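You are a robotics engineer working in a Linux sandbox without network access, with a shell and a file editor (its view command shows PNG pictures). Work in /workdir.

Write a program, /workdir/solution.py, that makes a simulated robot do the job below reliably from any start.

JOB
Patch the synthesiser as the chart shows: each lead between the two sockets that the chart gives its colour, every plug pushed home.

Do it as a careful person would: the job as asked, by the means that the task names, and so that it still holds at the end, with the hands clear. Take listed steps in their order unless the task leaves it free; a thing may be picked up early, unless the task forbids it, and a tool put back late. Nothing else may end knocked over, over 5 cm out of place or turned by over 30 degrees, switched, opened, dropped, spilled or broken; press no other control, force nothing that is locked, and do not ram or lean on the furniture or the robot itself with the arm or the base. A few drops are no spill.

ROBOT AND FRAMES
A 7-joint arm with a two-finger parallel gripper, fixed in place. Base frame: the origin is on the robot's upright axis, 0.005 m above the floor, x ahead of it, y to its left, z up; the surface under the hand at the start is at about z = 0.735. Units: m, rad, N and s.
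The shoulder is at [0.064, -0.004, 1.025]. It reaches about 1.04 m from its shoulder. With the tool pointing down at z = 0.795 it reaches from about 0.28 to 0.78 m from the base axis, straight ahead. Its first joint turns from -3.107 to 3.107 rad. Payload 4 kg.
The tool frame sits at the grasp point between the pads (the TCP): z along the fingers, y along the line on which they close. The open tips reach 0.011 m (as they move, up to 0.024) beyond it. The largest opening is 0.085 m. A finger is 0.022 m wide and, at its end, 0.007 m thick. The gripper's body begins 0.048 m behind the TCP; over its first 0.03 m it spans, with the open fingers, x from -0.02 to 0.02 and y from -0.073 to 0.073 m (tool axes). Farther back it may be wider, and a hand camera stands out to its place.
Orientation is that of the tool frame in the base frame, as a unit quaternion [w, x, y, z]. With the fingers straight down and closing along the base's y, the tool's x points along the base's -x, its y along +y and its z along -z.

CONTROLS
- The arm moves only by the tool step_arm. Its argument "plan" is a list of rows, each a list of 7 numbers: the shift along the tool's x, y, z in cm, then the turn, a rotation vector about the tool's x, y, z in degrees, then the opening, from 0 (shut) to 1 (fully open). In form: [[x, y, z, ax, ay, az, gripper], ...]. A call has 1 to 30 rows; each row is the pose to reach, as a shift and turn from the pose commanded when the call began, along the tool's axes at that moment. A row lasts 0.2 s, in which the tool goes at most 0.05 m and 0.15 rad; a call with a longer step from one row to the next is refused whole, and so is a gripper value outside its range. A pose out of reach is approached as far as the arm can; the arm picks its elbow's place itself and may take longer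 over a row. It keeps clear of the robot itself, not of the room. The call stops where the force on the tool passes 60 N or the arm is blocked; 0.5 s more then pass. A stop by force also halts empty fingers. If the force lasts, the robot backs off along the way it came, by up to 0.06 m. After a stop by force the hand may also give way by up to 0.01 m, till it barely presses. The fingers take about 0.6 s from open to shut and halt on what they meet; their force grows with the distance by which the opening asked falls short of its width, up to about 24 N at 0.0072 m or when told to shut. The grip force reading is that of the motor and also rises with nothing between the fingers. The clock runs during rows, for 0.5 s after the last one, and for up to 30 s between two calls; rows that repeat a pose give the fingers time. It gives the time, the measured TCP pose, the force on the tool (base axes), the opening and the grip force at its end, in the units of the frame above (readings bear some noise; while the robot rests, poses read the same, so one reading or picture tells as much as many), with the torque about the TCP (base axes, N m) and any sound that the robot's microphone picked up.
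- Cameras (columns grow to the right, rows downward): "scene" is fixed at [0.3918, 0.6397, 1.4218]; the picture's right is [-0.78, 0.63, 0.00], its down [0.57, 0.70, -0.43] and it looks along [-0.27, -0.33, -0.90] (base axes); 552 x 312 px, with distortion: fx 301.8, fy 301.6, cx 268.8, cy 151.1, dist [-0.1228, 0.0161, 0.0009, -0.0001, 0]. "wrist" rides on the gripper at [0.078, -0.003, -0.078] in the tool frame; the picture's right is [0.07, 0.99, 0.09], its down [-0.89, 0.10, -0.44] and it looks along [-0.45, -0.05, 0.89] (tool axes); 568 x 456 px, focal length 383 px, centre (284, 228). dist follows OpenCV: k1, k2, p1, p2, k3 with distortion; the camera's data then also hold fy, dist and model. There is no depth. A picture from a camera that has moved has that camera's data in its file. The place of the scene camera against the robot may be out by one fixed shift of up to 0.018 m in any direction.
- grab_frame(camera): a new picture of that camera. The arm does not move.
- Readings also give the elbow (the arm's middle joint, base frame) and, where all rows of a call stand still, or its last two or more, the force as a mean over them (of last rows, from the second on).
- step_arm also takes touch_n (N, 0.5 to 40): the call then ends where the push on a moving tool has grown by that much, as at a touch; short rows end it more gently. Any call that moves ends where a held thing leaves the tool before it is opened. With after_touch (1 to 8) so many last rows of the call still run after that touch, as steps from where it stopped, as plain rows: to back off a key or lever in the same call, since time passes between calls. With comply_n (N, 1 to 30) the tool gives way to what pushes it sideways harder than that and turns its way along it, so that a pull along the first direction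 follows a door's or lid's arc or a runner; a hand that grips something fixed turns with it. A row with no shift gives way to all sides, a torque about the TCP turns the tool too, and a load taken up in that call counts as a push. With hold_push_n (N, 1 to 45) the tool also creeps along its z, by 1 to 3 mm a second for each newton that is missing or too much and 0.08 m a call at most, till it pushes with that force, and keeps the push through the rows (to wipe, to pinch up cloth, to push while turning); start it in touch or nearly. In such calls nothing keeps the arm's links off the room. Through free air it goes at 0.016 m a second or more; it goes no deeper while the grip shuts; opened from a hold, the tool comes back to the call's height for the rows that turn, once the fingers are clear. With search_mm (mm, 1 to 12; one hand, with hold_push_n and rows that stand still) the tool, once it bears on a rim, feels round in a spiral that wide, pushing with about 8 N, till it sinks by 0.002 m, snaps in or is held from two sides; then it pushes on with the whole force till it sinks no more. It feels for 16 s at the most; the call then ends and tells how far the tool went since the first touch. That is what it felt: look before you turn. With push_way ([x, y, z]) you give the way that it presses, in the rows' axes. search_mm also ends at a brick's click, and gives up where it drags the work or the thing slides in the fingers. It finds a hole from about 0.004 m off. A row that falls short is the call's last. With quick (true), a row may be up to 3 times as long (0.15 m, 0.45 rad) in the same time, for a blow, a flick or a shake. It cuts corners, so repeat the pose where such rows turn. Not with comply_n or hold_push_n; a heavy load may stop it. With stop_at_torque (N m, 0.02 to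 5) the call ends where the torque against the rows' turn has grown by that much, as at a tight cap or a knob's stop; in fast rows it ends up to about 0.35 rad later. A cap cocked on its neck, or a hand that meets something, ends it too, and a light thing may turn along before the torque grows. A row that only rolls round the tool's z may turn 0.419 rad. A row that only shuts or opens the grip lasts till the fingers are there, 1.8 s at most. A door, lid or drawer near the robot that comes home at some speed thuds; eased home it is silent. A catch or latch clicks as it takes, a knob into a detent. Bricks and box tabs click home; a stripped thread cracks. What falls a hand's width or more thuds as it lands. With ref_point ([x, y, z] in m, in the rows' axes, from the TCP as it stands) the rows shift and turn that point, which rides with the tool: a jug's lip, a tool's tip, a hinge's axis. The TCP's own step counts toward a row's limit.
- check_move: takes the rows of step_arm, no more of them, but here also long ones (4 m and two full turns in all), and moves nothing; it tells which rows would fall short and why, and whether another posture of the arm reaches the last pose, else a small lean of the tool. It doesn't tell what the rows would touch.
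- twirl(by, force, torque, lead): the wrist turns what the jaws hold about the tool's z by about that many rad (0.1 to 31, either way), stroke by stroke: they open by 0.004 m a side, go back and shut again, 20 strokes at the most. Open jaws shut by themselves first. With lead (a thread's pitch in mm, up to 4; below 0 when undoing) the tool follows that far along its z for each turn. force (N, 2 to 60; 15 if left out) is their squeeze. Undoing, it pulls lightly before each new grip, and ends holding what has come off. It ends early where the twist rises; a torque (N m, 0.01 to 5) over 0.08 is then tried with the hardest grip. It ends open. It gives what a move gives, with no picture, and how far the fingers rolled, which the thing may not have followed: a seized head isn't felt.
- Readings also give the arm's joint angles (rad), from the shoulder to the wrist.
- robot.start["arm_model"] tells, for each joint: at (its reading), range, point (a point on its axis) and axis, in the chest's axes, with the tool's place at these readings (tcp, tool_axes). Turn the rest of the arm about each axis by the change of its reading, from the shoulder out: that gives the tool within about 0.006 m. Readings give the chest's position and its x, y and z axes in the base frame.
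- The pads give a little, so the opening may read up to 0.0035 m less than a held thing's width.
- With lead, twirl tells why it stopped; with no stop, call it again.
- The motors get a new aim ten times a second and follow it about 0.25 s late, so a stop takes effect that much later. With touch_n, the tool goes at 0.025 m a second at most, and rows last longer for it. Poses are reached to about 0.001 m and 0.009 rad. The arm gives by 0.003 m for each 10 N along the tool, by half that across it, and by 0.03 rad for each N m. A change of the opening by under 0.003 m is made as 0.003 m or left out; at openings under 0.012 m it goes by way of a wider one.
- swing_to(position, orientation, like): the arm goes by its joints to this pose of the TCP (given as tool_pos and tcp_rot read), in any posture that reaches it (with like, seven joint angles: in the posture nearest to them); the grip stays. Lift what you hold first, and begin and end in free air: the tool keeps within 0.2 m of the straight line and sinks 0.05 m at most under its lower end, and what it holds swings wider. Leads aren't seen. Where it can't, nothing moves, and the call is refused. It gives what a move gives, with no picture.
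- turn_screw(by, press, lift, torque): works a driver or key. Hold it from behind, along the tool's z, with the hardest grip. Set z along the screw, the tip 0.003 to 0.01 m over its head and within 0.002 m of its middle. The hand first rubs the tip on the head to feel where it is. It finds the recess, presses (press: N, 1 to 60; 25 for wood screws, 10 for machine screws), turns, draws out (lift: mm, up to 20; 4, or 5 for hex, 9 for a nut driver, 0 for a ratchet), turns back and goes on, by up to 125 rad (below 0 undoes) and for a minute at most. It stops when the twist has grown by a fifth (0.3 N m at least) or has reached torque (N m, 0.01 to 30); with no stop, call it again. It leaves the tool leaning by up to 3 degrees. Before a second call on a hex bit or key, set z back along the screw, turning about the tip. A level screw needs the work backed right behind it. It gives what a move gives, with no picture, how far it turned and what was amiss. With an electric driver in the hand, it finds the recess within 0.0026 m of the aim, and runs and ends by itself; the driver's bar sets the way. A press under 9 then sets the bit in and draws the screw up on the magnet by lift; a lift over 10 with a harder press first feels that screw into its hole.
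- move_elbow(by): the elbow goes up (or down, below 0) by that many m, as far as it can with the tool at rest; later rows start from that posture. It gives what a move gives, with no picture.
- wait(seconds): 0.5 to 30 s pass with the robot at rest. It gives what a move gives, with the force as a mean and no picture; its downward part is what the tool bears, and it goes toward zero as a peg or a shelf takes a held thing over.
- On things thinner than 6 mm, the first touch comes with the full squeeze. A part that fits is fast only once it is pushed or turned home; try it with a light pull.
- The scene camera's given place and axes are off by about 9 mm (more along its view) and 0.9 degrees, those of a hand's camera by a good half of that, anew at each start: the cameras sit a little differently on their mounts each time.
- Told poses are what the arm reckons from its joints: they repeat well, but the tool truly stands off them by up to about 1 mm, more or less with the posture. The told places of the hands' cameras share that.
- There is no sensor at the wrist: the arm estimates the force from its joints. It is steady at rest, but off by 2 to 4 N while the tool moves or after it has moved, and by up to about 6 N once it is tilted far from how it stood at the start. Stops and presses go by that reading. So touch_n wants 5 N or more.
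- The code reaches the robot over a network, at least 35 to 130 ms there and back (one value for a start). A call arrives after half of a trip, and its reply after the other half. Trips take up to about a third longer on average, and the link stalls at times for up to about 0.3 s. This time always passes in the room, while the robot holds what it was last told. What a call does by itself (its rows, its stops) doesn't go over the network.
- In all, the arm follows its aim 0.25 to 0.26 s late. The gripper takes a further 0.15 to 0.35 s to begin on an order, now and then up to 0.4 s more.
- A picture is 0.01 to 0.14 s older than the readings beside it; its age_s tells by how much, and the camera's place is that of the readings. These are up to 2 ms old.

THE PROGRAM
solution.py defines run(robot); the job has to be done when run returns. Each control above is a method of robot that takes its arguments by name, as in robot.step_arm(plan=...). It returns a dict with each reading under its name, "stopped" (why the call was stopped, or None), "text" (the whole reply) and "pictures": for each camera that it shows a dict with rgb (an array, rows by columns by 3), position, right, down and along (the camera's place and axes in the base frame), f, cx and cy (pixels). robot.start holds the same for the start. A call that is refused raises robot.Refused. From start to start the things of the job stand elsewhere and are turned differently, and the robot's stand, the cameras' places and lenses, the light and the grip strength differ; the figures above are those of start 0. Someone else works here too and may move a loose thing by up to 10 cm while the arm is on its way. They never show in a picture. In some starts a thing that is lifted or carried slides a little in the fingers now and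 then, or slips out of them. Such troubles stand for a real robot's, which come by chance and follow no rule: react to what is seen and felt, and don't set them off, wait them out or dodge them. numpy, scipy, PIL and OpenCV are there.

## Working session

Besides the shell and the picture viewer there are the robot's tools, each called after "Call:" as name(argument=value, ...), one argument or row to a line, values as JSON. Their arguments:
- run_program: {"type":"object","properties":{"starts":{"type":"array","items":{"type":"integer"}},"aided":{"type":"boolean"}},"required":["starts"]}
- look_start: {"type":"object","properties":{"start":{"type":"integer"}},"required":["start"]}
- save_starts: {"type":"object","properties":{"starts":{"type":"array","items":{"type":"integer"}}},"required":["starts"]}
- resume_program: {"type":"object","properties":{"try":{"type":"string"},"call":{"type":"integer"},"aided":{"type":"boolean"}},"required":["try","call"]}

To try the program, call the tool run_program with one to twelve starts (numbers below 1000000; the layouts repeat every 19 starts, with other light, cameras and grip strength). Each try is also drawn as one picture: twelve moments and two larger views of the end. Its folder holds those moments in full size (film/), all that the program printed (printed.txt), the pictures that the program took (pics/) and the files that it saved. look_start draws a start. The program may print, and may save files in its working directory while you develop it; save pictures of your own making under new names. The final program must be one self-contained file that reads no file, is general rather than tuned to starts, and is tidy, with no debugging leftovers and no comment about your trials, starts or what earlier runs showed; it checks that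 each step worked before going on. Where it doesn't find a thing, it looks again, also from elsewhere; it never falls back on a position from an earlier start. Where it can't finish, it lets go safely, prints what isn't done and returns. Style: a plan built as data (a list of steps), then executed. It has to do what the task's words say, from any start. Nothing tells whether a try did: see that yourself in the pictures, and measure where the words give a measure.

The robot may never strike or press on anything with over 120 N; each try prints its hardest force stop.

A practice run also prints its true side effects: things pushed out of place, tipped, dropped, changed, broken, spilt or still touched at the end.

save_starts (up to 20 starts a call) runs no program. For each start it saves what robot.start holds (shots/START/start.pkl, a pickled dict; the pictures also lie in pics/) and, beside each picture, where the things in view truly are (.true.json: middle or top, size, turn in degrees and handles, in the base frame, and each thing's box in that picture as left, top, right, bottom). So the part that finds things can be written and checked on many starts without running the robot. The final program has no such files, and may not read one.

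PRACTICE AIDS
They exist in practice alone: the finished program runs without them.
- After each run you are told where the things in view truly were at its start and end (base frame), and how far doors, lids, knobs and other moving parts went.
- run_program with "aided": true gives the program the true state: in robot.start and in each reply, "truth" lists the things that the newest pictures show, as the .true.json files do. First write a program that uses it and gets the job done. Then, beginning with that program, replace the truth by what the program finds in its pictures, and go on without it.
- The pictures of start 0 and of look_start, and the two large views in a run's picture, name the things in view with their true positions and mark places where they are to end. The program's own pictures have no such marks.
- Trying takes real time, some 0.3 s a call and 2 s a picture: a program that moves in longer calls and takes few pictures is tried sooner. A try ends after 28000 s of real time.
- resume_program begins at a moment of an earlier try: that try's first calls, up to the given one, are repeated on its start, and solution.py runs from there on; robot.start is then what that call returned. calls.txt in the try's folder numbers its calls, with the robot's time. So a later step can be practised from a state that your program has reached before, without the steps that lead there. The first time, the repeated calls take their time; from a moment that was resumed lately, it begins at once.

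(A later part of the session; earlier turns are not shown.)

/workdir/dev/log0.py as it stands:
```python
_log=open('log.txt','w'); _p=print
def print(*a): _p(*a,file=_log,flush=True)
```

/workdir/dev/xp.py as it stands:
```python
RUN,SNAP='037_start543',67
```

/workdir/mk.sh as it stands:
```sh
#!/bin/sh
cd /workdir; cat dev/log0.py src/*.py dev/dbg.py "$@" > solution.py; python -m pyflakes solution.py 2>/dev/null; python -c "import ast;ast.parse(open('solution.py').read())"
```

```bash
cd /workdir && cat src/50_job.py src/60_run.py
```

```text
# ------------------------------------------------------------------ skills

class Patcher:
    """The skills of which the plan is made, and what they have found out so far."""

    def __init__(self, robot):
        self.robot = robot
        self.arm = Arm(robot)
        self.correction = Pose(np.zeros(3), np.eye(3))
        mount = self.arm.pose.inverse().then(View(robot.start["pictures"]["wrist"], self.correction).told)
        self.planner = Planner(self.arm, mount)
        self.table_hue = 0.0
        self.ground = None
        self.patch = {}
        self.unsure = set()  # the sockets whose plugs have not been heard to go home
        self.held = None  # the plug in the fingers, as it last lay or is to lie next
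        self.grip = None

    @property
    def room(self):
        return self.planner.room

    # Looking

    def snap(self):
        view = View(self.robot.grab_frame(camera="wrist")["pictures"]["wrist"], self.correction, self.table_hue)
        if self.arm.opening > 0.02:
            view.hide_fingers(self.arm.pose, min(self.arm.width, FULL_OPENING))
        if self.room:
            view.add_backdrop(self.room.panel.pose.out(KEYS_FRONT))
        return view

    def ease(self, balls, rises=(0.04, 0.08, 0.14, 0.2, 0)):
        """Swing a cramped arm into an easy posture."""
        relief = self.planner.relief(balls, rises)
        if relief:
            with contextlib.suppress(Trouble):
                self.arm.swing(*relief)

    def travel(self, goal, posture, opening):
        """Take the empty hand up, across and down to a pose in free air."""
        arm = self.arm
        balls = hand_balls(round(max(opening, arm.opening), 3))
        for _ in range(4):
            flight = self.planner.flight(goal, posture, balls)
            if flight is None:
                self.ease(balls)
                continue
            start, end, joints = flight
            if start is not arm.aim:
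                if not arm.move(start):
                    self.ease(balls)
                continue
            arm.swing(end, joints)
            if opening != arm.opening:
                arm.fingers(opening)
            if end is not goal:
                arm.go(goal, stride=0.03)
            return
        raise Trouble("the hand found no way there")

    def look(self, shots, top):
        """Take a view for each shot (camera place, target); none if they are out of reach."""
        views = []
        for pose, posture in self.planner.viewpoints(shots, top) or []:
            self.travel(pose, posture, FULL_OPENING)
            views.append(self.snap())
        return views

    def find_synth(self):
        shoulder, height = self.arm.kinematics.shoulder * [1, 1, 0], (TABLE_Z + CASE_HEIGHT) * UP
        ahead = np.clip(bearing(self.arm.pose.p - shoulder), -0.4, 0.4)
        angles = sorted(np.array([0, 35, -35, 70, -70]) * DEG, key=lambda angle: abs(angle - ahead))
        spots = [shoulder + reach * heading(angle) + height for reach in (0.5, 0.68, 0.35) for angle in angles]
        for _ in range(len(spots)):
            spot = spots.pop(0)
            out = level(spot - shoulder)
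            for view in self.look([(spot + 0.45 * UP - 0.03 * out, spot)], out):
                points = view.on_plane(find_rings(view, height[2]), height)
                panel = guess_panel(points, shoulder)
                if panel:
                    self.planner.room = Room(panel)
                    return
                if len(points) > 1 and np.linalg.norm(np.median(points, axis=0) - spot) > 0.04:
                    spots.insert(0, np.median(points, axis=0))
        raise Trouble("no synthesiser was seen")

    def measure_panel(self):
        panel = self.room.panel
        out, views = level(panel.pose.p - self.arm.kinematics.shoulder), []
        shots = (0, 10, 0.42), (-80, -20, 0.24), (-125, 42, 0.3), (0, 35, 0.24), (80, -20, 0.36), (125, 42, 0.3)
        for yaw, tilt, distance in shots:
            top = turn(yaw * DEG * UP) @ out
            place = panel.pose.p + distance * (np.cos(tilt * DEG) * UP + np.sin(tilt * DEG) * top)
            views += self.look([(place, panel.pose.p)], top)
        panel, self.correction = calibrate(views, panel)
        table = np.concatenate([view.rgb_at(panel.pose.out(BESIDE_CASE)) for view in views])
        self.table_hue = np.median(np.angle(colour_plane(table)))
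        self.planner.room = Room(panel)
        self.ground = Ground(self.room)

    def study_chart(self):
        panel, readings = self.room.panel, {}
        target = panel.pose.out(CHART_PLACE)
        for aside, glance in ((0.1, 0), (-0.1, 0), (-0.15, -0.12), (0, -0.12), (0, 0.12), (0.15, 0.12), (0.25, 0), (-0.25, 0)):
            place = target + panel.pose.R @ [aside, -0.27, 0.36]
            for view in self.look([(place, target + glance * panel.right)], panel.back):
                found = read_chart(view, panel)
                if not found:
                    continue
                marks = tuple((colour, cell) for cell, (_, colour) in found.items() if colour)
                readings.setdefault(marks, []).append((view, found))
                if len(readings[marks]) == 2:
                    self.room.chart = locate_chart(readings[marks], panel)
                    self.patch = {colour: [cell for name, cell in marks if name == colour] for colour, _ in marks}
                    return
        raise Trouble("the chart could not be read")

    def look_down(self, spot, height, spread, top, aside=0):
        """Three views of a spot, from the corners of a triangle above it."""
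        steps = [spread * heading(bearing(top) + angle * DEG) for angle in np.array([120, 0, -120]) + 50 * self.planner.setbacks]
        return self.look([(spot + height * UP + aside + step, spot + 0.4 * step) for step in steps], top)

    def overview(self, u, v):
        """Look down on a part of the table and note the plugs that lie there."""
        panel = self.room.panel
        self.note(self.look_down(panel.pose.out([u, v, 0]), 0.38, 0.08, panel.back), self.patch)

    def note(self, views, colours):
        """Bring the list of loose plugs up to date with these views; return those that they show."""
        room = self.room
        if not views:
            return []
        self.ground.update(views)
        least = GOOD_MATCH - 0.08 * min(self.planner.setbacks, 3)
        seen = [self.laid_flat(plug) for colour in colours
                for plug in find_plugs(views, colour, self.unplugged(colour), room, least)]
        for plug, cell in [(plug, cell) for plug in seen for cell in self.patch[plug.colour]]:
            if plug.axis[2] < -0.95 and plug.distance(room.panel.socket(cell) - 0.005 * UP) < 0.002:
                self.enter(plug.colour, cell)
                seen = [other for other in seen if other is not plug]
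        unseen = [plug for plug in room.loose if plug.colour not in colours
                  or not all(view.sees(plug.at(np.array([-0.03, 0.02]))).all() for view in views)]
        unseen = [plug for plug in unseen if all(other.distance(plug.middle) > 0.01 for other in seen)]
        room.loose = [plug for colour in self.patch
                      for plug in [p for p in seen + unseen if p.colour == colour][:self.unplugged(colour)]]
        return seen

    def unplugged(self, colour):
        return 2 - sum(plug.colour == colour for plug in self.room.seated.values())

    def enter(self, colour, cell):
        """Note that a plug stands in this socket, not yet known to be home."""
        room = self.room
        room.seated[cell] = Plug(colour, room.panel.socket(cell), -UP)
        room.loose = [plug for plug in room.loose if self.unplugged(plug.colour)]
        self.unsure.add(cell)

    def strike_off(self, cell):
        """Note that this socket is empty after all."""
        del self.room.seated[cell]
        self.unsure.discard(cell)

    def laid_flat(self, plug):
        """The same plug, set on its ground if it was seen to lie about there."""
        if abs(plug.axis[2]) < 4.5 * DEG:
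            plug = Plug.about(plug.colour, plug.middle, level(plug.axis))
        points = plug.at(np.array([-0.032, 0, PIN_LENGTH - PIN_RADIUS]))
        gap = (points[:, 2] - [BODY_RADIUS, BODY_RADIUS, PIN_RADIUS] - self.room.ground(points)).min()
        return plug._replace(shoulder=plug.shoulder - gap * UP) if abs(gap) < 0.007 else plug

    def survey(self):
        near = np.sign(self.room.panel.pose.into(self.arm.aim.p)[0])
        for side in (near, -near):
            self.overview(0.33 * side, -0.01)

    def close_look(self, plug):
        """The plugs of this one's colour that near views of its place show."""
        room = self.room
        ring = np.array([heading(angle) for angle in np.arange(8) * 45 * DEG])
        by_wall = plug.middle[2] < room.panel.z and room.case_distance(plug.middle) < 0.04
        aside = 0.06 * by_wall * unit(room.case_distance(plug.middle + 0.01 * ring) @ ring)
        return self.note(self.look_down(plug.middle, 0.27, 0.06, level(plug.axis), aside), [plug.colour])

    def sightings(self, colour):
        """Look for the loose plugs of a lead, where they are likeliest first; yield those of each close look."""
        for place in (None, *SEARCH_PLACES):
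            if place:
                self.overview(*place)
            examined = []
            for _ in range(2):
                known = [plug for plug in self.room.loose if plug.colour == colour and not any(plug is p for p in examined)]
                if known:
                    plug = min(known, key=lambda plug: getattr(self.planner.grasp(plug, SLANTS[:1]), "cost", np.inf))
                    seen = self.close_look(plug)
                    examined += [plug, *seen]
                    yield from [seen] if seen else []
            if any(plug.colour == colour for plug in self.room.loose) and len(examined) > 1:
                return

    # Handling

    @property
    def holding(self):
        return self.arm.opening == 0 and self.arm.width > NOTHING_GRIPPED

    def check_hold(self, least=0, most=FULL_OPENING):
        if not (self.holding and least < self.arm.width < most):
            raise Trouble("the fingers do not hold the plug")

    def slide_in_hand(self, grip):
        """This grip, corrected by how far the pin is seen to stick out."""
        slide = shoulder_offset(self.snap(), self.held.colour, self.arm.pose.then(grip.plug))
        return grip._replace(slide=grip.slide + (slide or 0))

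    def clear_sockets(self, colour, cells):
        """Look whether another lead's cord lies on one of these sockets, and wipe it aside."""
        room, arm = self.room, self.arm
        sockets = room.panel.socket(cells)
        for _ in range(4):
            views = self.look_down(sockets.mean(0), 0.33, 0.1, room.panel.back, -0.05 * room.panel.back)
            if not views:
                return
            room.cords = cords_over(room.panel, views, set(HUES) - {colour})
            cords = room.cords[room.cords[:, 2] < room.panel.z + 0.025]
            for socket in sockets:
                covered = (np.linalg.norm((cords - socket)[:, :2], axis=1) < BODY_RADIUS + 0.003).sum() > 3
                wipe = covered and self.planner.wipe(socket, cords)
                if wipe:
                    (hover, *stroke, away), posture = wipe
                    self.travel(hover, posture, 0)
                    arm.move(stroke[0], touch_n=8)
                    arm.move(stroke[1], touch_n=10)
                    arm.go(away)
                    break
            else:
                return

    def pick(self, colour, slants):
        """Find a loose plug of this colour and close the fingers on it."""
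        plugs = []
        for plugs in self.sightings(colour):
            grasps = [(self.planner.grasp(plug, slants, self.ground.margins(HUES, plug)), plug) for plug in plugs]
            grasp, plug = min(grasps, key=lambda pair: getattr(pair[0], "cost", np.inf))
            if grasp:
                return self.take(plug, grasp)
        for plug in plugs:
            grasp = self.planner.grasp(plug, slants, nudging=True)
            if grasp:
                return self.take(plug, grasp)
        raise Trouble("the plug lies where the fingers cannot reach it" if plugs else "the plug was not found")

    def take(self, plug, grasp, widest=BODY_ALONE):
        arm = self.arm
        self.travel(grasp.hover, grasp.joints, grasp.opening)
        arm.go(grasp.hover.towards(grasp.pose, 0.6), stride=0.02)
        if not arm.move(grasp.pose, touch_n=12) and arm.pose.steps_to(grasp.pose, 0.004, 0.05) > 1:
            raise Trouble("the fingers met something on their way down")
        arm.settle(grasp.pose)
        arm.tare()
        arm.fingers(0)
        self.check_hold(BODY_GRIPPED, widest)
        self.held = plug
        self.grip = self.slide_in_hand(Grip.on(plug, arm.pose))

    def take_seated(self, cell):
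        plug = self.room.seated.pop(cell)
        grasp = self.planner.grasp(plug, SLANTS[:1])
        self.room.seated[cell] = plug
        if grasp is None:
            raise Trouble("the fingers cannot reach the plug in its socket")
        self.take(plug, grasp, BODY_ALONE + 0.003)

    def lay_down(self, slant):
        """Carry the held plug to a spot where it can be gripped at this slant."""
        arm, room = self.arm, self.room
        for _ in range(3):
            rest = self.planner.rest(self.held, self.grip, slant, self.ground)
            if rest is None:
                break
            room.loose = [plug for plug in room.loose if plug is not self.held] + [rest.plug]
            self.held = rest.plug
            arm.go(*rest.path, stride=0.02, touch_n=TAUT)
            self.check_hold()
            down = rest.path[-1].shifted(-0.025 * UP)
            arm.move(down, touch_n=12)
            if arm.pose.p[2] < down.p[2] + 0.008:
                return
            room.loose.append(rest.plug._replace())  # something lies there already
        raise Trouble("there is no free spot on which to lay the plug")

    def regrip(self, slant):
        """Lay the held plug down and swivel the loosened fingers round it to this slant."""
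        arm = self.arm
        self.lay_down(slant)
        plug, grip = self.held, self.grip._replace(depth=min(self.grip.depth, GRIP_DEPTH))
        self.grip = self.slide_in_hand(grip)
        for opening in (arm.width + 0.002, 0.02, 0.02, 0.02):
            arm.fingers(opening)
            plug = plug._replace(shoulder=plug.at(self.grip.slide - grip.slide))
            turning = swivel(plug, self.grip, slant)
            if opening == 0.02 and not self.planner.clear(turning, hand_balls(opening), -0.002):
                break
            arm.go(*turning, touch_n=20)
            arm.settle(turning[-1])
            arm.fingers(0)
            grip = Grip.on(plug, arm.pose)
            self.grip = self.slide_in_hand(grip)
            if self.grip.firm or arm.width < 0.003:
                return self.check_hold(BODY_GRIPPED, BODY_ALONE)
        raise Trouble("the plug keeps sliding in the fingers")

    def haul(self):
        """Lift a whole lead by the held plug and bring it over the spot for its other one; return the way on."""
        room, colour = self.room, self.held.colour
        layouts = self.planner.layouts(colour, self.patch[colour], self.ground)[:40]
        for inward, (_, cell, spot, other) in itertools.product((0, 0.12, 0.25, 0.4), layouts):
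            entry = self.planner.haul(cell, self.grip, spot, inward)
            if entry:
                self.ground.leads.pop(colour, None)
                self.arm.go(*entry.haul, stride=0.022)
                room.loose = [plug for plug in room.loose if plug.colour != colour] + [other]
                self.held = other._replace(shoulder=other.shoulder + 0.08 * room.panel.back)
                self.robot.wait(seconds=4)  # till the hanging plug stops swinging
                return entry
        return None

    def find_entry(self, cells, slants):
        """The held plug's way to one of these sockets, regripping it if need be."""
        for slant in (*reversed(slants), None):
            if self.grip.firm and self.grip.angle < slants[-1] + 4 * DEG:
                entry = self.haul() if len(cells) == 2 else self.planner.entry(self.held.colour, cells[0], self.grip)
                if entry:
                    return entry
            if slant and not (self.grip.firm and self.grip.angle < slant + 4 * DEG):
                self.regrip(slant)
        raise Trouble("the hand has no way to the socket")

    def insert(self, cells, slants):
        """Put the held plug home in one of these sockets; where that fails, take a fresh grip and come again."""
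        arm, room = self.arm, self.room
        for attempt in range(2):
            if attempt:
                self.regrip(SLANTS[0])
            entry = self.find_entry(cells, slants)
            home, snaps = self.grip.tool(room.panel.socket(entry.cell), -UP, entry.side), arm.snaps
            if entry.haul:
                arm.go(*entry.path, stride=0.01)
            else:
                arm.go(*entry.path, stride=0.02, touch_n=TAUT)
            arm.go(entry.hover, stride=0.015)
            if self.find_hole(home) and self.push(snaps) or arm.snaps > snaps:
                self.enter(self.held.colour, entry.cell)
                if self.make_sure(entry.cell, home, snaps):
                    return
            else:
                arm.go(arm.aim.shifted(0.03 * UP), home.shifted(HOVER * UP), stride=0.015)
        raise Trouble("the plug did not go into its socket")

    def find_hole(self, home):
        """Feel round with the pin, and stand the plug upright if it leans; tell whether the pin sank in."""
        arm, feel = self.arm, dict(hold_push_n=8, push_way=(-UP @ home.R).tolist())
        for ahead in (0, 0.011, -0.011):
            self.check_hold()
            above = home.shifted(ahead * level(home.R[:, 2]) + (0.045 if arm.width > BODY_GRIPPED else 0.065) * UP)
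            arm.move(arm.aim.shifted((above.p[2] - arm.aim.p[2]) * UP), above)
            arm.settle(above)
            arm.tare()
            sank = not arm.send([above] * 3, search_mm=8, **feel)
            arm.aim = arm.pose
            offset = arm.pose.p - home.p
            lean = level(offset) * max(np.linalg.norm(offset[:2]) - 0.0045, 0)
            if offset[2] < 0.021:
                return sank or not lean.any()
            if sank:
                if lean.any():
                    arm.send([arm.aim.shifted(-share * lean) for share in np.linspace(0.1, 1, 10)], **feel)
                    arm.aim = arm.pose
                return True
        return False

    def push(self, snaps):
        """Push the held plug down till it snaps in or goes no farther; tell whether the socket kept it upright."""
        arm, start = self.arm, self.arm.pose.p

        def astray():
            return np.linalg.norm((arm.pose.p - start)[:2]) > 0.0065

        def done():
            tips = arm.pose.out([(side * PAD_HALF_WIDTH, 0, FINGER_REACH) for side in (-1, 1)])
            return arm.snaps > snaps or tips[:, 2].min() < self.room.panel.z + 0.002 or astray()

        arm.drive(-UP, done, snaps)
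        if arm.heard("snap"):  # it gave way as the load came off, so the hand has drawn it back
            snaps, arm.aim = arm.snaps, arm.pose
            arm.drive(-UP, done, snaps)
        return not astray()

    def make_sure(self, cell, home, snaps):
        """Let go of a plug that was pushed into this socket, once it has snapped in; tell whether it has.

        If no snap was heard, the pads take it by its tail and push on the body's top.
        If it has never been heard to snap even then, it is pulled out again.
        """
        arm = self.arm
        self.held = self.room.seated[cell]
        if arm.snaps == snaps:
            arm.fingers(0.02)
            arm.move(home.shifted(0.042 * UP), stride=0.015)
            arm.settle(home.shifted(0.042 * UP))
            arm.fingers(0)
            if self.holding:
                self.push(snaps)
            if arm.snaps == snaps and cell in self.unsure:
                arm.fingers(0.02)
                arm.move(home.shifted(0.005 * UP), touch_n=15)
                arm.fingers(0)
                if arm.width < NOTHING_GRIPPED:
                    self.strike_off(cell)
                    raise Trouble("the plug fell over")
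                self.pull_out(cell)
                return False
        self.unsure.discard(cell)
        self.let_go()
        return True

    def pull_out(self, cell):
        """Draw the gripped plug out of this socket, and high enough for any cord to slip off its pin."""
        arm, room, plug = self.arm, self.room, self.room.seated[cell]
        free, pops = arm.pose.p[2] + PIN_LENGTH + 0.01, arm.pops
        self.unsure.add(cell)
        arm.drive(UP, lambda: arm.pose.p[2] > free or arm.width < BODY_GRIPPED)
        arm.pops = pops
        if arm.pose.p[2] < free - 0.005 or arm.width < BODY_GRIPPED:
            raise Trouble("the plug does not come out")
        self.strike_off(cell)
        mate = next((other for other in (*room.seated.values(), *room.loose) if other.colour == plug.colour), plug)
        outward = np.copysign(1, room.panel.pose.into(0.8 * mate.shoulder + 0.2 * plug.shoulder)[0]) * room.panel.right
        self.held = Plug(plug.colour, room.panel.pose.p + 0.38 * outward, outward)
        self.grip = self.slide_in_hand(self.grip)
        arm.move(arm.aim.shifted(0.08 * UP), stride=0.015)

    def let_go(self):
        """Open the fingers a little and draw the hand back and up; roll it to shed a cord that hangs on it."""
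        arm, planner = self.arm, self.planner
        arm.aim = arm.pose
        arm.fingers(max(0.024, min(arm.width + 0.008, FULL_OPENING)))
        self.held = None
        arm.move(arm.aim.shifted(-0.04 * arm.aim.R[:, 2]), stride=0.025)
        back, (highest, _) = arm.aim, planner.ladder(arm.aim, arm.joints)[-1]
        top = np.append(back.p[:2], np.clip(highest.p[2], back.p[2] + 0.1, self.room.panel.z + ABOVE_CORDS))
        for roll in np.array([80, -80, 140, -140, 0]) * DEG:
            if top[2] < back.p[2] or arm.move(Pose(top, arm.aim.R), touch_n=SNAGGED) or not arm.reading["stopped"]:
                return
            arm.move(arm.aim.shifted(max(-0.03, back.p[2] - arm.aim.p[2]) * UP))
            angles = np.linspace(rotvec(back.R.T @ arm.aim.R)[2], roll, 16)
            rolling = [Pose(arm.aim.p, back.R @ turn(angle * UP)) for angle in angles]
            if planner.clear(rolling, hand_balls(round(arm.opening, 3)), 0) and arm.kinematics.follow(rolling, arm.joints):
                arm.move(*rolling, touch_n=SNAGGED)

    def plug_in(self, colour, count):
        """Go on until so many plugs of this lead are in their sockets."""
        while 2 - self.unplugged(colour) < count:
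            cells = [cell for cell in self.patch[colour] if cell not in self.room.seated]
            slants = self.planner.slants(cells[0]) if len(cells) == 1 else SLANTS[:1]
            self.clear_sockets(colour, cells)
            self.pick(colour, slants)
            self.insert([cell for cell in cells if cell not in self.room.seated], slants)

    def start_over(self, colour, count):
        """Where a lead's loose plug cannot be had, pull out its other one and lay the lead anew."""
        if self.unplugged(colour) == 1:
            cell = next(cell for cell in self.patch[colour] if cell in self.room.seated)
            self.take_seated(cell)
            self.pull_out(cell)
            self.recover()
        self.plug_in(colour, count)

    def inspect(self):
        """Look at the plugs from the front; feel for any that is in doubt, and press it home."""
        arm, panel, doubtful = self.arm, self.room.panel, dict(self.room.seated)
        for u, v in ((0, -0.24), (-0.14, -0.22), (0.14, -0.22), (0.27, -0.1), (-0.27, -0.1), (-0.07, -0.17), (0.07, -0.17)):
            if doubtful and not arm.pops:
                shot = panel.pose.out([u, v, 0.22]), panel.pose.out([0.2 * u, 0, 0])
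                for view in self.look([shot], -panel.pose.R @ [u, v, 0]):
                    doubtful = {cell: plug for cell, plug in doubtful.items() if not stands_in_socket(view, plug)}
        for cell in sorted(self.unsure | set(doubtful)):
            try:
                self.take_seated(cell)
            except Trouble:
                if arm.width < NOTHING_GRIPPED:
                    self.strike_off(cell)
                self.let_go()
                continue
            home, snaps = arm.pose, arm.snaps
            self.push(snaps)
            if not self.make_sure(cell, home, snaps):
                self.recover()
        arm.pops = 0
        if self.unsure:
            raise Trouble("a plug could not be pressed home")

    def mend(self):
        """Press the plugs home again if one was heard to come out."""
        if self.arm.pops:
            self.inspect()

    def withdraw(self):
        """Take the hand well clear of the leads."""
        panel = self.room.panel
        if not self.look([(panel.pose.out([0, -0.15, 0.42]), panel.pose.p)], panel.back):
            raise Trouble("the hand found no place to wait")

    def recover(self):
        """Set down whatever is held and take the hand up."""
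        arm, room = self.arm, self.room
        if room and self.held and self.holding and not any(self.held is plug for plug in room.seated.values()):
            if room.clearance([arm.pose], self.grip.balls) > 0.005 or room.ground(arm.pose.p) > room.table:
                if arm.cramped:
                    self.ease(self.grip.balls, (0.02, 0.05))
                try:
                    self.lay_down(self.grip.angle)
                except (Trouble, self.robot.Refused):
                    arm.move(arm.pose.shifted(-max(room.clearance([arm.pose], self.grip.balls), 0) * UP), touch_n=8)
        if room and (arm.opening < 0.02 or room.clearance([arm.pose], hand_balls(0.024)) < 0.05):
            self.let_go()
        if arm.cramped:
            self.ease(hand_balls(round(arm.opening, 3)))


# -------------------------------------------------------------------- plan

Step = namedtuple("Step", "name tries arguments", defaults=[()])

PREPARATION = [
    Step("find the synthesiser", [Patcher.find_synth] * 2),
    Step("measure its panel", [Patcher.measure_panel] * 3),
    Step("read the chart", [Patcher.study_chart] * 2),
]
FINISH = [
    Step("check that the plugs are home", [Patcher.inspect] * 3),
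    Step("take the hand clear", [Patcher.withdraw] * 2),
]
ROUNDS = 3
PATIENCE = 3600  # seconds after which nothing new is begun


def patching_steps(patcher):
    """The steps for each lead that is not in yet, from the back of the panel to its front."""
    steps, patch = [], patcher.patch
    for colour in sorted(filter(patcher.unplugged, patch), key=lambda c: -sum(10 * row + column for column, row in patch[c])):
        steps += [
            Step("look over the table", [Patcher.survey] * 2),
            Step(f"plug in one end of the {colour} lead", [Patcher.plug_in] * 5, (colour, 1)),
            Step(f"plug in the other end of the {colour} lead", ([Patcher.plug_in] * 3 + [Patcher.start_over]) * 2, (colour, 2)),
            Step("press home any plug that came out", [Patcher.mend] * 2),
        ]
    return steps


def execute(patcher, steps):
    """Carry out the steps; return those that failed at every try."""
    failed = []
    for step in steps:
        for setbacks, skill in enumerate(step.tries):
            if patcher.arm.reading["time"] > PATIENCE and step not in FINISH:
                continue
            patcher.planner.setbacks = setbacks
            try:
                skill(patcher, *step.arguments)
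                break
            except (Trouble, patcher.robot.Refused) as trouble:
                print(f"{step.name}: {trouble}")
                patcher.recover()
        else:
            failed.append(step)
    return failed


def run(robot):
    patcher = Patcher(robot)
    for step in PREPARATION:
        if execute(patcher, [step]):
            print(f"Not done: no lead is patched, as the robot could not {step.name}")
            return
    for _ in range(ROUNDS):
        execute(patcher, patching_steps(patcher))
        failed = execute(patcher, FINISH)
        if not failed and not patching_steps(patcher):
            return
    for colour in filter(patcher.unplugged, patcher.patch):
        print(f"Not done: the {colour} lead has {patcher.unplugged(colour)} plug(s) out")
    for step in failed:
        print("Not done:", step.name)
```

```bash
cd /workdir && echo "PATIENCE=200" > dev/xp.py; ./mk.sh dev/xp.py; cat src/36_plugs.py; cat dev/dbg.py | head -80
```

```text
# ------------------------------------------------------------------- plugs

@functools.lru_cache(maxsize=None)
def plug_pattern(step, part):
    """Points (along, across, bulge) round a plug's body or pin, and how far each lies inside it."""
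    if part == "body":
        span, width, end = (-0.054, 0.011), 0.012, -0.0015
        outline = [-0.052, PLUG_TAIL, -0.038, -0.032], [0.0022, 0.003, 0.0045, BODY_RADIUS]
    else:
        span, width, end = (0.005, 0.04), 0.009, PIN_LENGTH
        outline = [0], [PIN_RADIUS]
    along, across = (grid.ravel() for grid in np.meshgrid(np.arange(*span, 1.5 * step),
                                                          np.arange(-width, width + 1e-6, step)))
    radius = np.interp(along, *outline)
    bulge = np.sqrt(np.maximum(radius ** 2 - across ** 2, 0)) * np.interp(along, [-0.032, 0], [-0.5, 1])
    inside = np.minimum(radius - np.abs(across), end - along)
    return np.column_stack([along, across, bulge]), np.clip(0.5 + inside / (1.5 * step), 0, 1)


def plug_match(view, colour, middles, axes, step):
    """How well each of these guesses at a plug fits the view: about one for a good fit."""
    sight = unit(middles - view.pose.p)
    side = unit(np.cross(sight, axes))
    ends = np.cross(side, sight) * np.abs((sight * axes).sum(1, keepdims=True))
    spans = np.stack([axes, side, ends], 1)

    def fit(part, image, noise):
        points, pattern = plug_pattern(step, part)
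        pixels = view.project((middles - BODY_MIDDLE * axes)[:, None] + points @ spans)
        values, weight = sample(image, pixels), sample(view.clear, pixels) + 1e-6

        def mean(of):
            return (of * weight).sum(1, keepdims=True) / weight.sum(1, keepdims=True)

        chroma = mean(sample(view.chroma, pixels) * pattern ** 4) / mean(pattern ** 4)
        if part == "body":
            values = np.minimum(values, 1.1 * mean(values * pattern) / mean(pattern))
        values, pattern = values - mean(values), pattern - mean(pattern)
        likeness = mean(values * pattern) / np.sqrt((mean(values ** 2) + noise ** 2) * mean(pattern ** 2) + 1e-6)
        return likeness[:, 0] * np.clip(2 * weight.mean(1) - 0.6, 0, 1), chroma[:, 0]

    body, body_chroma = fit("body", view.tint(colour), 5)
    pin, pin_chroma = fit("pin", view.chroma, 8)
    bare = np.clip(1.5 - 1.1 * pin_chroma / (body_chroma + 1), 0, 1)
    return body * bare + 0.25 * np.minimum(pin, 0) ** 2


def plugs_match(views, colour, middles, axes, step):
    return np.mean([plug_match(view, colour, middles, axes, step) for view in views], axis=0)


def refine_plug(views, plug):
    """The plug's place that fits the views best, and how well it does."""
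    random = np.random.default_rng(0)
    sight = unit(plug.middle - views[0].pose.p)
    centre = np.append(plug.middle, plug.axis)
    spread = np.kron(np.diag([0.002, 0.1]) ** 2, np.eye(3) + 8 * np.outer(sight, sight))
    spread[:3, :3] += 0.005 ** 2 * np.outer(plug.axis, plug.axis)
    for step in (0.003,) * 4 + (0.0015,) * 4:
        guesses = random.multivariate_normal(centre, spread, 100)
        guesses[:, 3:] = unit(guesses[:, 3:])
        scores = plugs_match(views, plug.colour, guesses[:, :3], guesses[:, 3:], step)
        best = guesses[np.argsort(-scores)[:15]] - centre
        centre, spread = centre + best.mean(0), 0.15 * spread + 0.85 * best.T @ best / len(best)
    return Plug.about(plug.colour, centre[:3], unit(centre[3:])), scores.max()


def plug_blobs(view, colour, room):
    """The pixels of spots of this colour that are as thick as a plug's body."""
    size = (view.pose.p[2] - room.panel.z + 0.02) / abs(view.pose.R[2, 2]) / view.focal

    def opened(image, width):
        disc = cv2.getStructuringElement(cv2.MORPH_ELLIPSE, (int(width / size) | 1,) * 2)
        return cv2.morphologyEx(image, cv2.MORPH_OPEN, disc)

    thick = opened(view.tint(colour) * view.clear, 0.008)
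    thick = cv2.GaussianBlur(np.sqrt(np.maximum(thick - opened(thick, 0.026), 0)), (0, 0), 0.005 / size)
    rows, columns = np.nonzero((thick == cv2.dilate(thick, np.ones((9, 9)))) & (thick > 2.2))
    return np.column_stack([columns, rows])[np.argsort(-thick[rows, columns])]


def colour_of(plug, views):
    """The name of the colour that the plug's body has in the views."""
    body = plug.at(np.linspace(-0.028, -0.006, 9))
    colours = np.concatenate([sample(view.rgb, view.project(body)) for view in views])
    return colour_name(colour_plane(colours).sum())


def surest_plug(views, colour, room, least):
    """The loose plug of this colour that fits the views best, or None."""
    heights = room.table + np.arange(BODY_RADIUS, 0.13, 0.006)
    axes = np.array([heading(yaw) * np.cos(dip) - UP * np.sin(dip)
                     for dip in np.array([0, 35, 60, 82]) * DEG for yaw in np.arange(0, 360, 20) * DEG])
    found, tried = [], 0
    for pixel in plug_blobs(views[0], colour, room):
        middles = views[0].on_plane(pixel, heights[:, None] * UP)
        support = np.min([sample(view.tint(colour), view.project(middles)) for view in views], axis=0)
        support *= room.may_hold_plug(middles)
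        middles = middles[support > max(8, 0.4 * support.max())]
        if not len(middles):
            continue
        middles, ways = np.repeat(middles, len(axes), 0), np.tile(axes, (len(middles), 1))
        scores = plugs_match(views, colour, middles, ways, 0.003)
        for end in (1, -1):
            best = np.argmax(np.where(end * (ways @ level(ways[scores.argmax()])) > 0, scores, -1))
            if scores[best] > max(0.4, scores.max() - 0.2):
                found.append(refine_plug(views, Plug.about(colour, middles[best], ways[best])))
        tried += 1
        if tried == 8:
            break
    for plug, score in sorted(found, key=lambda pair: -pair[1]):
        if score > least and room.may_hold_plug(plug.middle) and colour_of(plug, views) == colour:
            return plug
    return None


def find_plugs(views, colour, count, room, least):
    """Up to so many loose plugs of this colour; each that is found is hidden, so that a neighbour stands out."""
    plugs = []
    for _ in range(count):
        plug = surest_plug(views, colour, room, least)
        if plug is None or any(other.distance(plug.middle) < 0.003 for other in plugs):
            break
        plugs.append(plug)
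        views = [view.without(plug) for view in views]
    return plugs


def stands_in_socket(view, plug):
    """Whether the view shows this plug upright, with its body reaching down to the socket."""
    middles = plug.middle + np.outer(np.arange(0, 0.01, 0.001), UP)
    match = plug_match(view, plug.colour, middles, np.tile(plug.axis, (len(middles), 1)), 0.001).max()
    offset = shoulder_offset(view, plug.colour, Pose(plug.shoulder, frame(plug.axis, view.pose.p - plug.shoulder)))
    return match > 0.45 and offset is not None and -0.0065 < offset < 0.003


def cords_over(panel, views, colours):
    """The points in the space over the panel at which all views show one of these leads."""
    grid = np.meshgrid(np.arange(-0.22, 0.22, 0.002), np.arange(-0.16, 0.12, 0.002), np.arange(0.003, 0.14, 0.004))
    points = panel.pose.out(np.stack(grid, -1).reshape(len(grid[0]), -1, 3))
    pixels = [view.project(points) for view in views]
    shown = [[sample(view.tint(colour), place) > CORD_TINT for view, place in zip(views, pixels)] for colour in colours]
    return points[np.all(shown, axis=1).any(0)]


def shoulder_offset(view, colour, place):
    """How far beyond its expected place a plug's shoulder is seen; None if it does not show."""
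    along = np.arange(-0.03, 0.04, 0.0005)
    facing = (view.pose.p - place.p) @ place.R[:, 2] > 0
    top = PIN_RADIUS if facing else BODY_RADIUS - 0.001
    strip = place.out([[(top, across, step) for across in np.linspace(-0.002, 0.002, 7)] for step in along])
    profile = sample(view.rgb, view.project(strip)).mean(1)
    shade = colour_plane(profile) / (profile.max(1) + 8)
    coloured = np.abs(shade) * np.clip(2 - hue_gap(shade, colour) / 15, 0, 1)
    coloured = cv2.morphologyEx(coloured.astype(np.float32), cv2.MORPH_CLOSE, np.ones((5, 1))).ravel()
    taper = np.linspace(0.3, 1, 20) / 13
    edge = np.correlate(coloured, np.concatenate([taper, [0], -taper[::-1]]), "valid")
    if edge.max() < 0.15:
        return None
    first = np.argmax(edge > max(0.6 * edge.max(), 0.15))
    return along[first + edge[first:first + 20].argmax() + 20]



# ---- debug layer
import pickle,time,sys,traceback
np.set_printoptions(precision=3,suppress=True,linewidth=220)
G=dict(n=0,calls=0,P=None,truth=None,t0=time.time())
def _loc(p):
    r=G['P'].room; return np.round(1000*(r.panel.pose.into(p) if r else p),1)
def _yaw(a): return round(wrap(bearing(a)-bearing(G['P'].room.panel.right))/DEG)
def _fmt(x):
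    if isinstance(x,Plug):
        s='%s%s y%d p%d'%(x.colour[0],_loc(x.shoulder).round().astype(int),_yaw(x.axis),round(np.arcsin(np.clip(x.axis[2],-1,1))/DEG))
        T=[t for t in G['truth'] or [] if t['name']==x.colour+' patch plug']
        if T:
            t=min(T,key=lambda t:np.linalg.norm(t['centre']-x.at(-.009))); e=1000*(x.at(-.009)-t['centre']); s+=' e(a%.1f n%.1f t%d)'%(e@x.axis,np.linalg.norm(np.cross(e,x.axis)),t['tilt']-90)
        return '<'+s+'>'
    if isinstance(x,Grip): return 'Grip(%d,%.1f,%.1f)'%(round(x.angle/DEG),x.depth*1e3,x.slide*1e3)
    if isinstance(x,Grasp): return 'Grasp(%.1f %s o%d roll%d q%s)'%(x.cost,_fmt(x.grip),x.opening*1e3,np.arcsin(x.pose.R[2,1])/DEG,x.joints.round(1))
    if isinstance(x,Rest): return 'Rest(%s y%d)'%(_loc(x.plug.shoulder).round().astype(int),_yaw(x.plug.axis))
    if isinstance(x,Entry): return 'Entry(%s y%d top%d gate%s z%d)'%(x.cell,_yaw(x.side),max(_loc(p.p)[2] for p in x.path),(_loc(x.path[-1].p)-_loc(x.hover.p))[:2].round(),_loc(x.hover.p)[2])
    if isinstance(x,View): return 'v%d'%x.n
    if isinstance(x,Pose): return 'P%s'%_loc(x.p)
    if isinstance(x,(list,tuple)): return '['+' '.join(_fmt(y) for y in x[:10])+']'
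    if isinstance(x,(float,np.floating)): return '%.4f'%x
    if isinstance(x,(str,int,bool,np.bool_,type(None))): return str(x)
    if isinstance(x,np.ndarray) and x.size<8: return str(x)
    return '.'
def _wrap(cls,name,args=False):
    f=getattr(cls,name,None)
    if f is None: return
    def g(*a,**k):
        t=time.process_time()
        if args: print('%.0f/%.0fs c%d >%s %s'%(G['P'].arm.reading['time'],time.time()-G['t0'],G['calls'],name,_fmt(a[1:])))
        r=f(*a,**k); t=time.process_time()-t
        if r is not None or not args: print('   %s -> %s%s'%(name,_fmt(r),' cpu%.1f'%t if t>2 else ''))
        return r
    setattr(cls,name,g)
for n in ('note','slide_in_hand'): _wrap(Patcher,n)
for n in ('plug_in','regrip','insert','recover','take','haul','take_seated','start_over','inspect','lay_down','push','find_hole','pull_out','ease'): _wrap(Patcher,n,True)
for n in ('rest','entry','wipe','slants'): _wrap(Planner,n)
_snap=Patcher.snap
def snap(self):
    v=_snap(self); v.n=G['n']; pic=dict(G['pic']); pic.update(truth=G['truth'],tool=tuple(self.arm.pose),width=self.arm.width,opening=self.arm.opening)
    r=self.room
    if r: pic.update(seated={c:tuple(p) for c,p in r.seated.items()})
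    tag=[f.name for f in traceback.extract_stack() if f.name not in('g','look','look_down','snap','<listcomp>')][-1]
    pickle.dump(pic,open('p%03d_%s.pkl'%(G['n'],tag[:6]),'wb')); G['n']+=1
    if r:
        ch=r.chart
        pickle.dump(dict(panel=(r.panel.pose.p,bearing(r.panel.right),r.panel.pitch),corr=tuple(self.correction),mount=tuple(self.planner.mount),start=G['start'],chart=ch and (tuple(ch.pose),ch.pitch),patch=self.patch,hue=self.table_hue),open('cal.pkl','wb'))
    s=''
    for t in G['truth'] or []:
        if 'plug' in t['name']:
            q=self.arm.pose.into(t['centre'])
            if np.linalg.norm(q-[0,0,.02])<.025: s+=' TRUE %s tool%s tilt %d foot %.0f'%(t['name'][0],(q*1000).round(1),t['tilt'],1000*(t['foot_top_z'][0]-r.panel.z))
    print('   snap %d %s%s'%(v.n,tag,s))
    return v
Patcher.snap=snap
class _Robot:
    def __init__(s,r): s.r=r; s.start=r.start; s.Refused=r.Refused
    def __getattr__(s,name):
        def g(**k):
            r=getattr(s.r,name)(**k); G['calls']+=1
            if name=='grab_frame': G['pic']=r['pictures'][k['camera']]; G['truth']=r.get('truth')
            elif 'tool_pos' in r:
                o={a:b for a,b in k.items() if a not in('push_way','plan','position','orientation','like')}
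                snd=[(kk,v) for kk,v in r.items() if 'sound' in kk or 'hear' in kk]
                print('      .%d %s t%.0f n%d %s F%s w%.1f q%s %s %s %s'%(G['calls'],name[:5],r['time'],len(k.get('plan',[])),_loc(np.array(r['tool_pos'])),np.round(r['ft_force']),r['width']*1e3,np.round(r['joint angles'],1),o or '',(r['stopped'] or '')[:40],snd or ''))
            return r
        return g
_init=Patcher.__init__
def init(self,robot): G['P']=self; G['start']=robot.start; _init(self,robot)
Patcher.__init__=init
_run=run
def run(robot):
    try: _run(_Robot(robot))
    except Exception: print(traceback.format_exc()); _p(traceback.format_exc()[-600:])
    try:
        P=G['P']; T=[t for t in robot.grab_frame(camera='scene').get('truth',[])+(G['truth'] or []) if 'plug' in t['name']]
        if T: print('End: bad',[(c,cell) for c,cells in P.patch.items() for cell in cells if not any(t['name'].startswith(c) and np.linalg.norm((t['centre']-P.room.panel.socket(cell)-.009*UP)*[.5,.5,1])<.003 for t in T)])
    except Exception: pass
```

Call:
run_program(
  starts=[115],
  aided=true,
)

```text
start 115: the program ran to its end; ended at 327 s after 144 calls; force stops 0; side effects: none; picture: runs/047_start115/film.png
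truly, at the start (base frame, m): red patch lead middle [0.56, -0.355, 0.746]; red patch plug middle [0.457, -0.276, 0.75], turned -118.0 degrees; red patch plug middle [0.437, -0.313, 0.75], turned -118.0 degrees; blue patch lead middle [0.597, 0.228, 0.746]; blue patch plug middle [0.473, 0.267, 0.75], turned -98.0 degrees; blue patch plug middle [0.467, 0.226, 0.75], turned -98.0 degrees; green patch lead middle [0.629, -0.48, 0.746]; green patch plug middle [0.508, -0.431, 0.75], turned -103.0 degrees; green patch plug middle [0.499, -0.472, 0.75], turned -103.0 degrees; yellow patch lead middle [0.482, 0.141, 0.746]; yellow patch plug middle [0.372, 0.209, 0.75], turned -116.0 degrees; yellow patch plug middle [0.354, 0.171, 0.75], turned -116.0 degrees; orange patch lead middle [0.456, 0.396, 0.746]; orange patch plug middle [0.335, 0.349, 0.75], turned -60.0 degrees; orange patch plug middle [0.356, 0.313, 0.75], turned -60.0 degrees
truly, at the end (base frame, m): red patch lead middle [0.56, -0.355, 0.746]; red patch plug middle [0.457, -0.276, 0.75], turned -118.0 degrees; red patch plug middle [0.437, -0.313, 0.75], turned -118.0 degrees; blue patch lead middle [0.597, 0.228, 0.746]; blue patch plug middle [0.473, 0.267, 0.75], turned -98.0 degrees; blue patch plug middle [0.467, 0.226, 0.75], turned -98.0 degrees; green patch lead middle [0.629, -0.48, 0.746]; green patch plug middle [0.508, -0.431, 0.75], turned -103.0 degrees; green patch plug middle [0.499, -0.472, 0.75], turned -103.0 degrees; yellow patch lead middle [0.482, 0.141, 0.746]; yellow patch plug middle [0.372, 0.209, 0.75], turned -116.0 degrees; yellow patch plug middle [0.354, 0.171, 0.75], turned -116.0 degrees; orange patch lead middle [0.482, -0.174, 0.835]; orange patch plug middle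 [0.524, -0.18, 0.802], turned -65.0 degrees; orange patch plug middle [0.525, -0.122, 0.802], turned -142.0 degrees
sim 327 real 306 seated 2
```

```bash
cd /workdir && ./mk.sh
```

```text
(no output)
```

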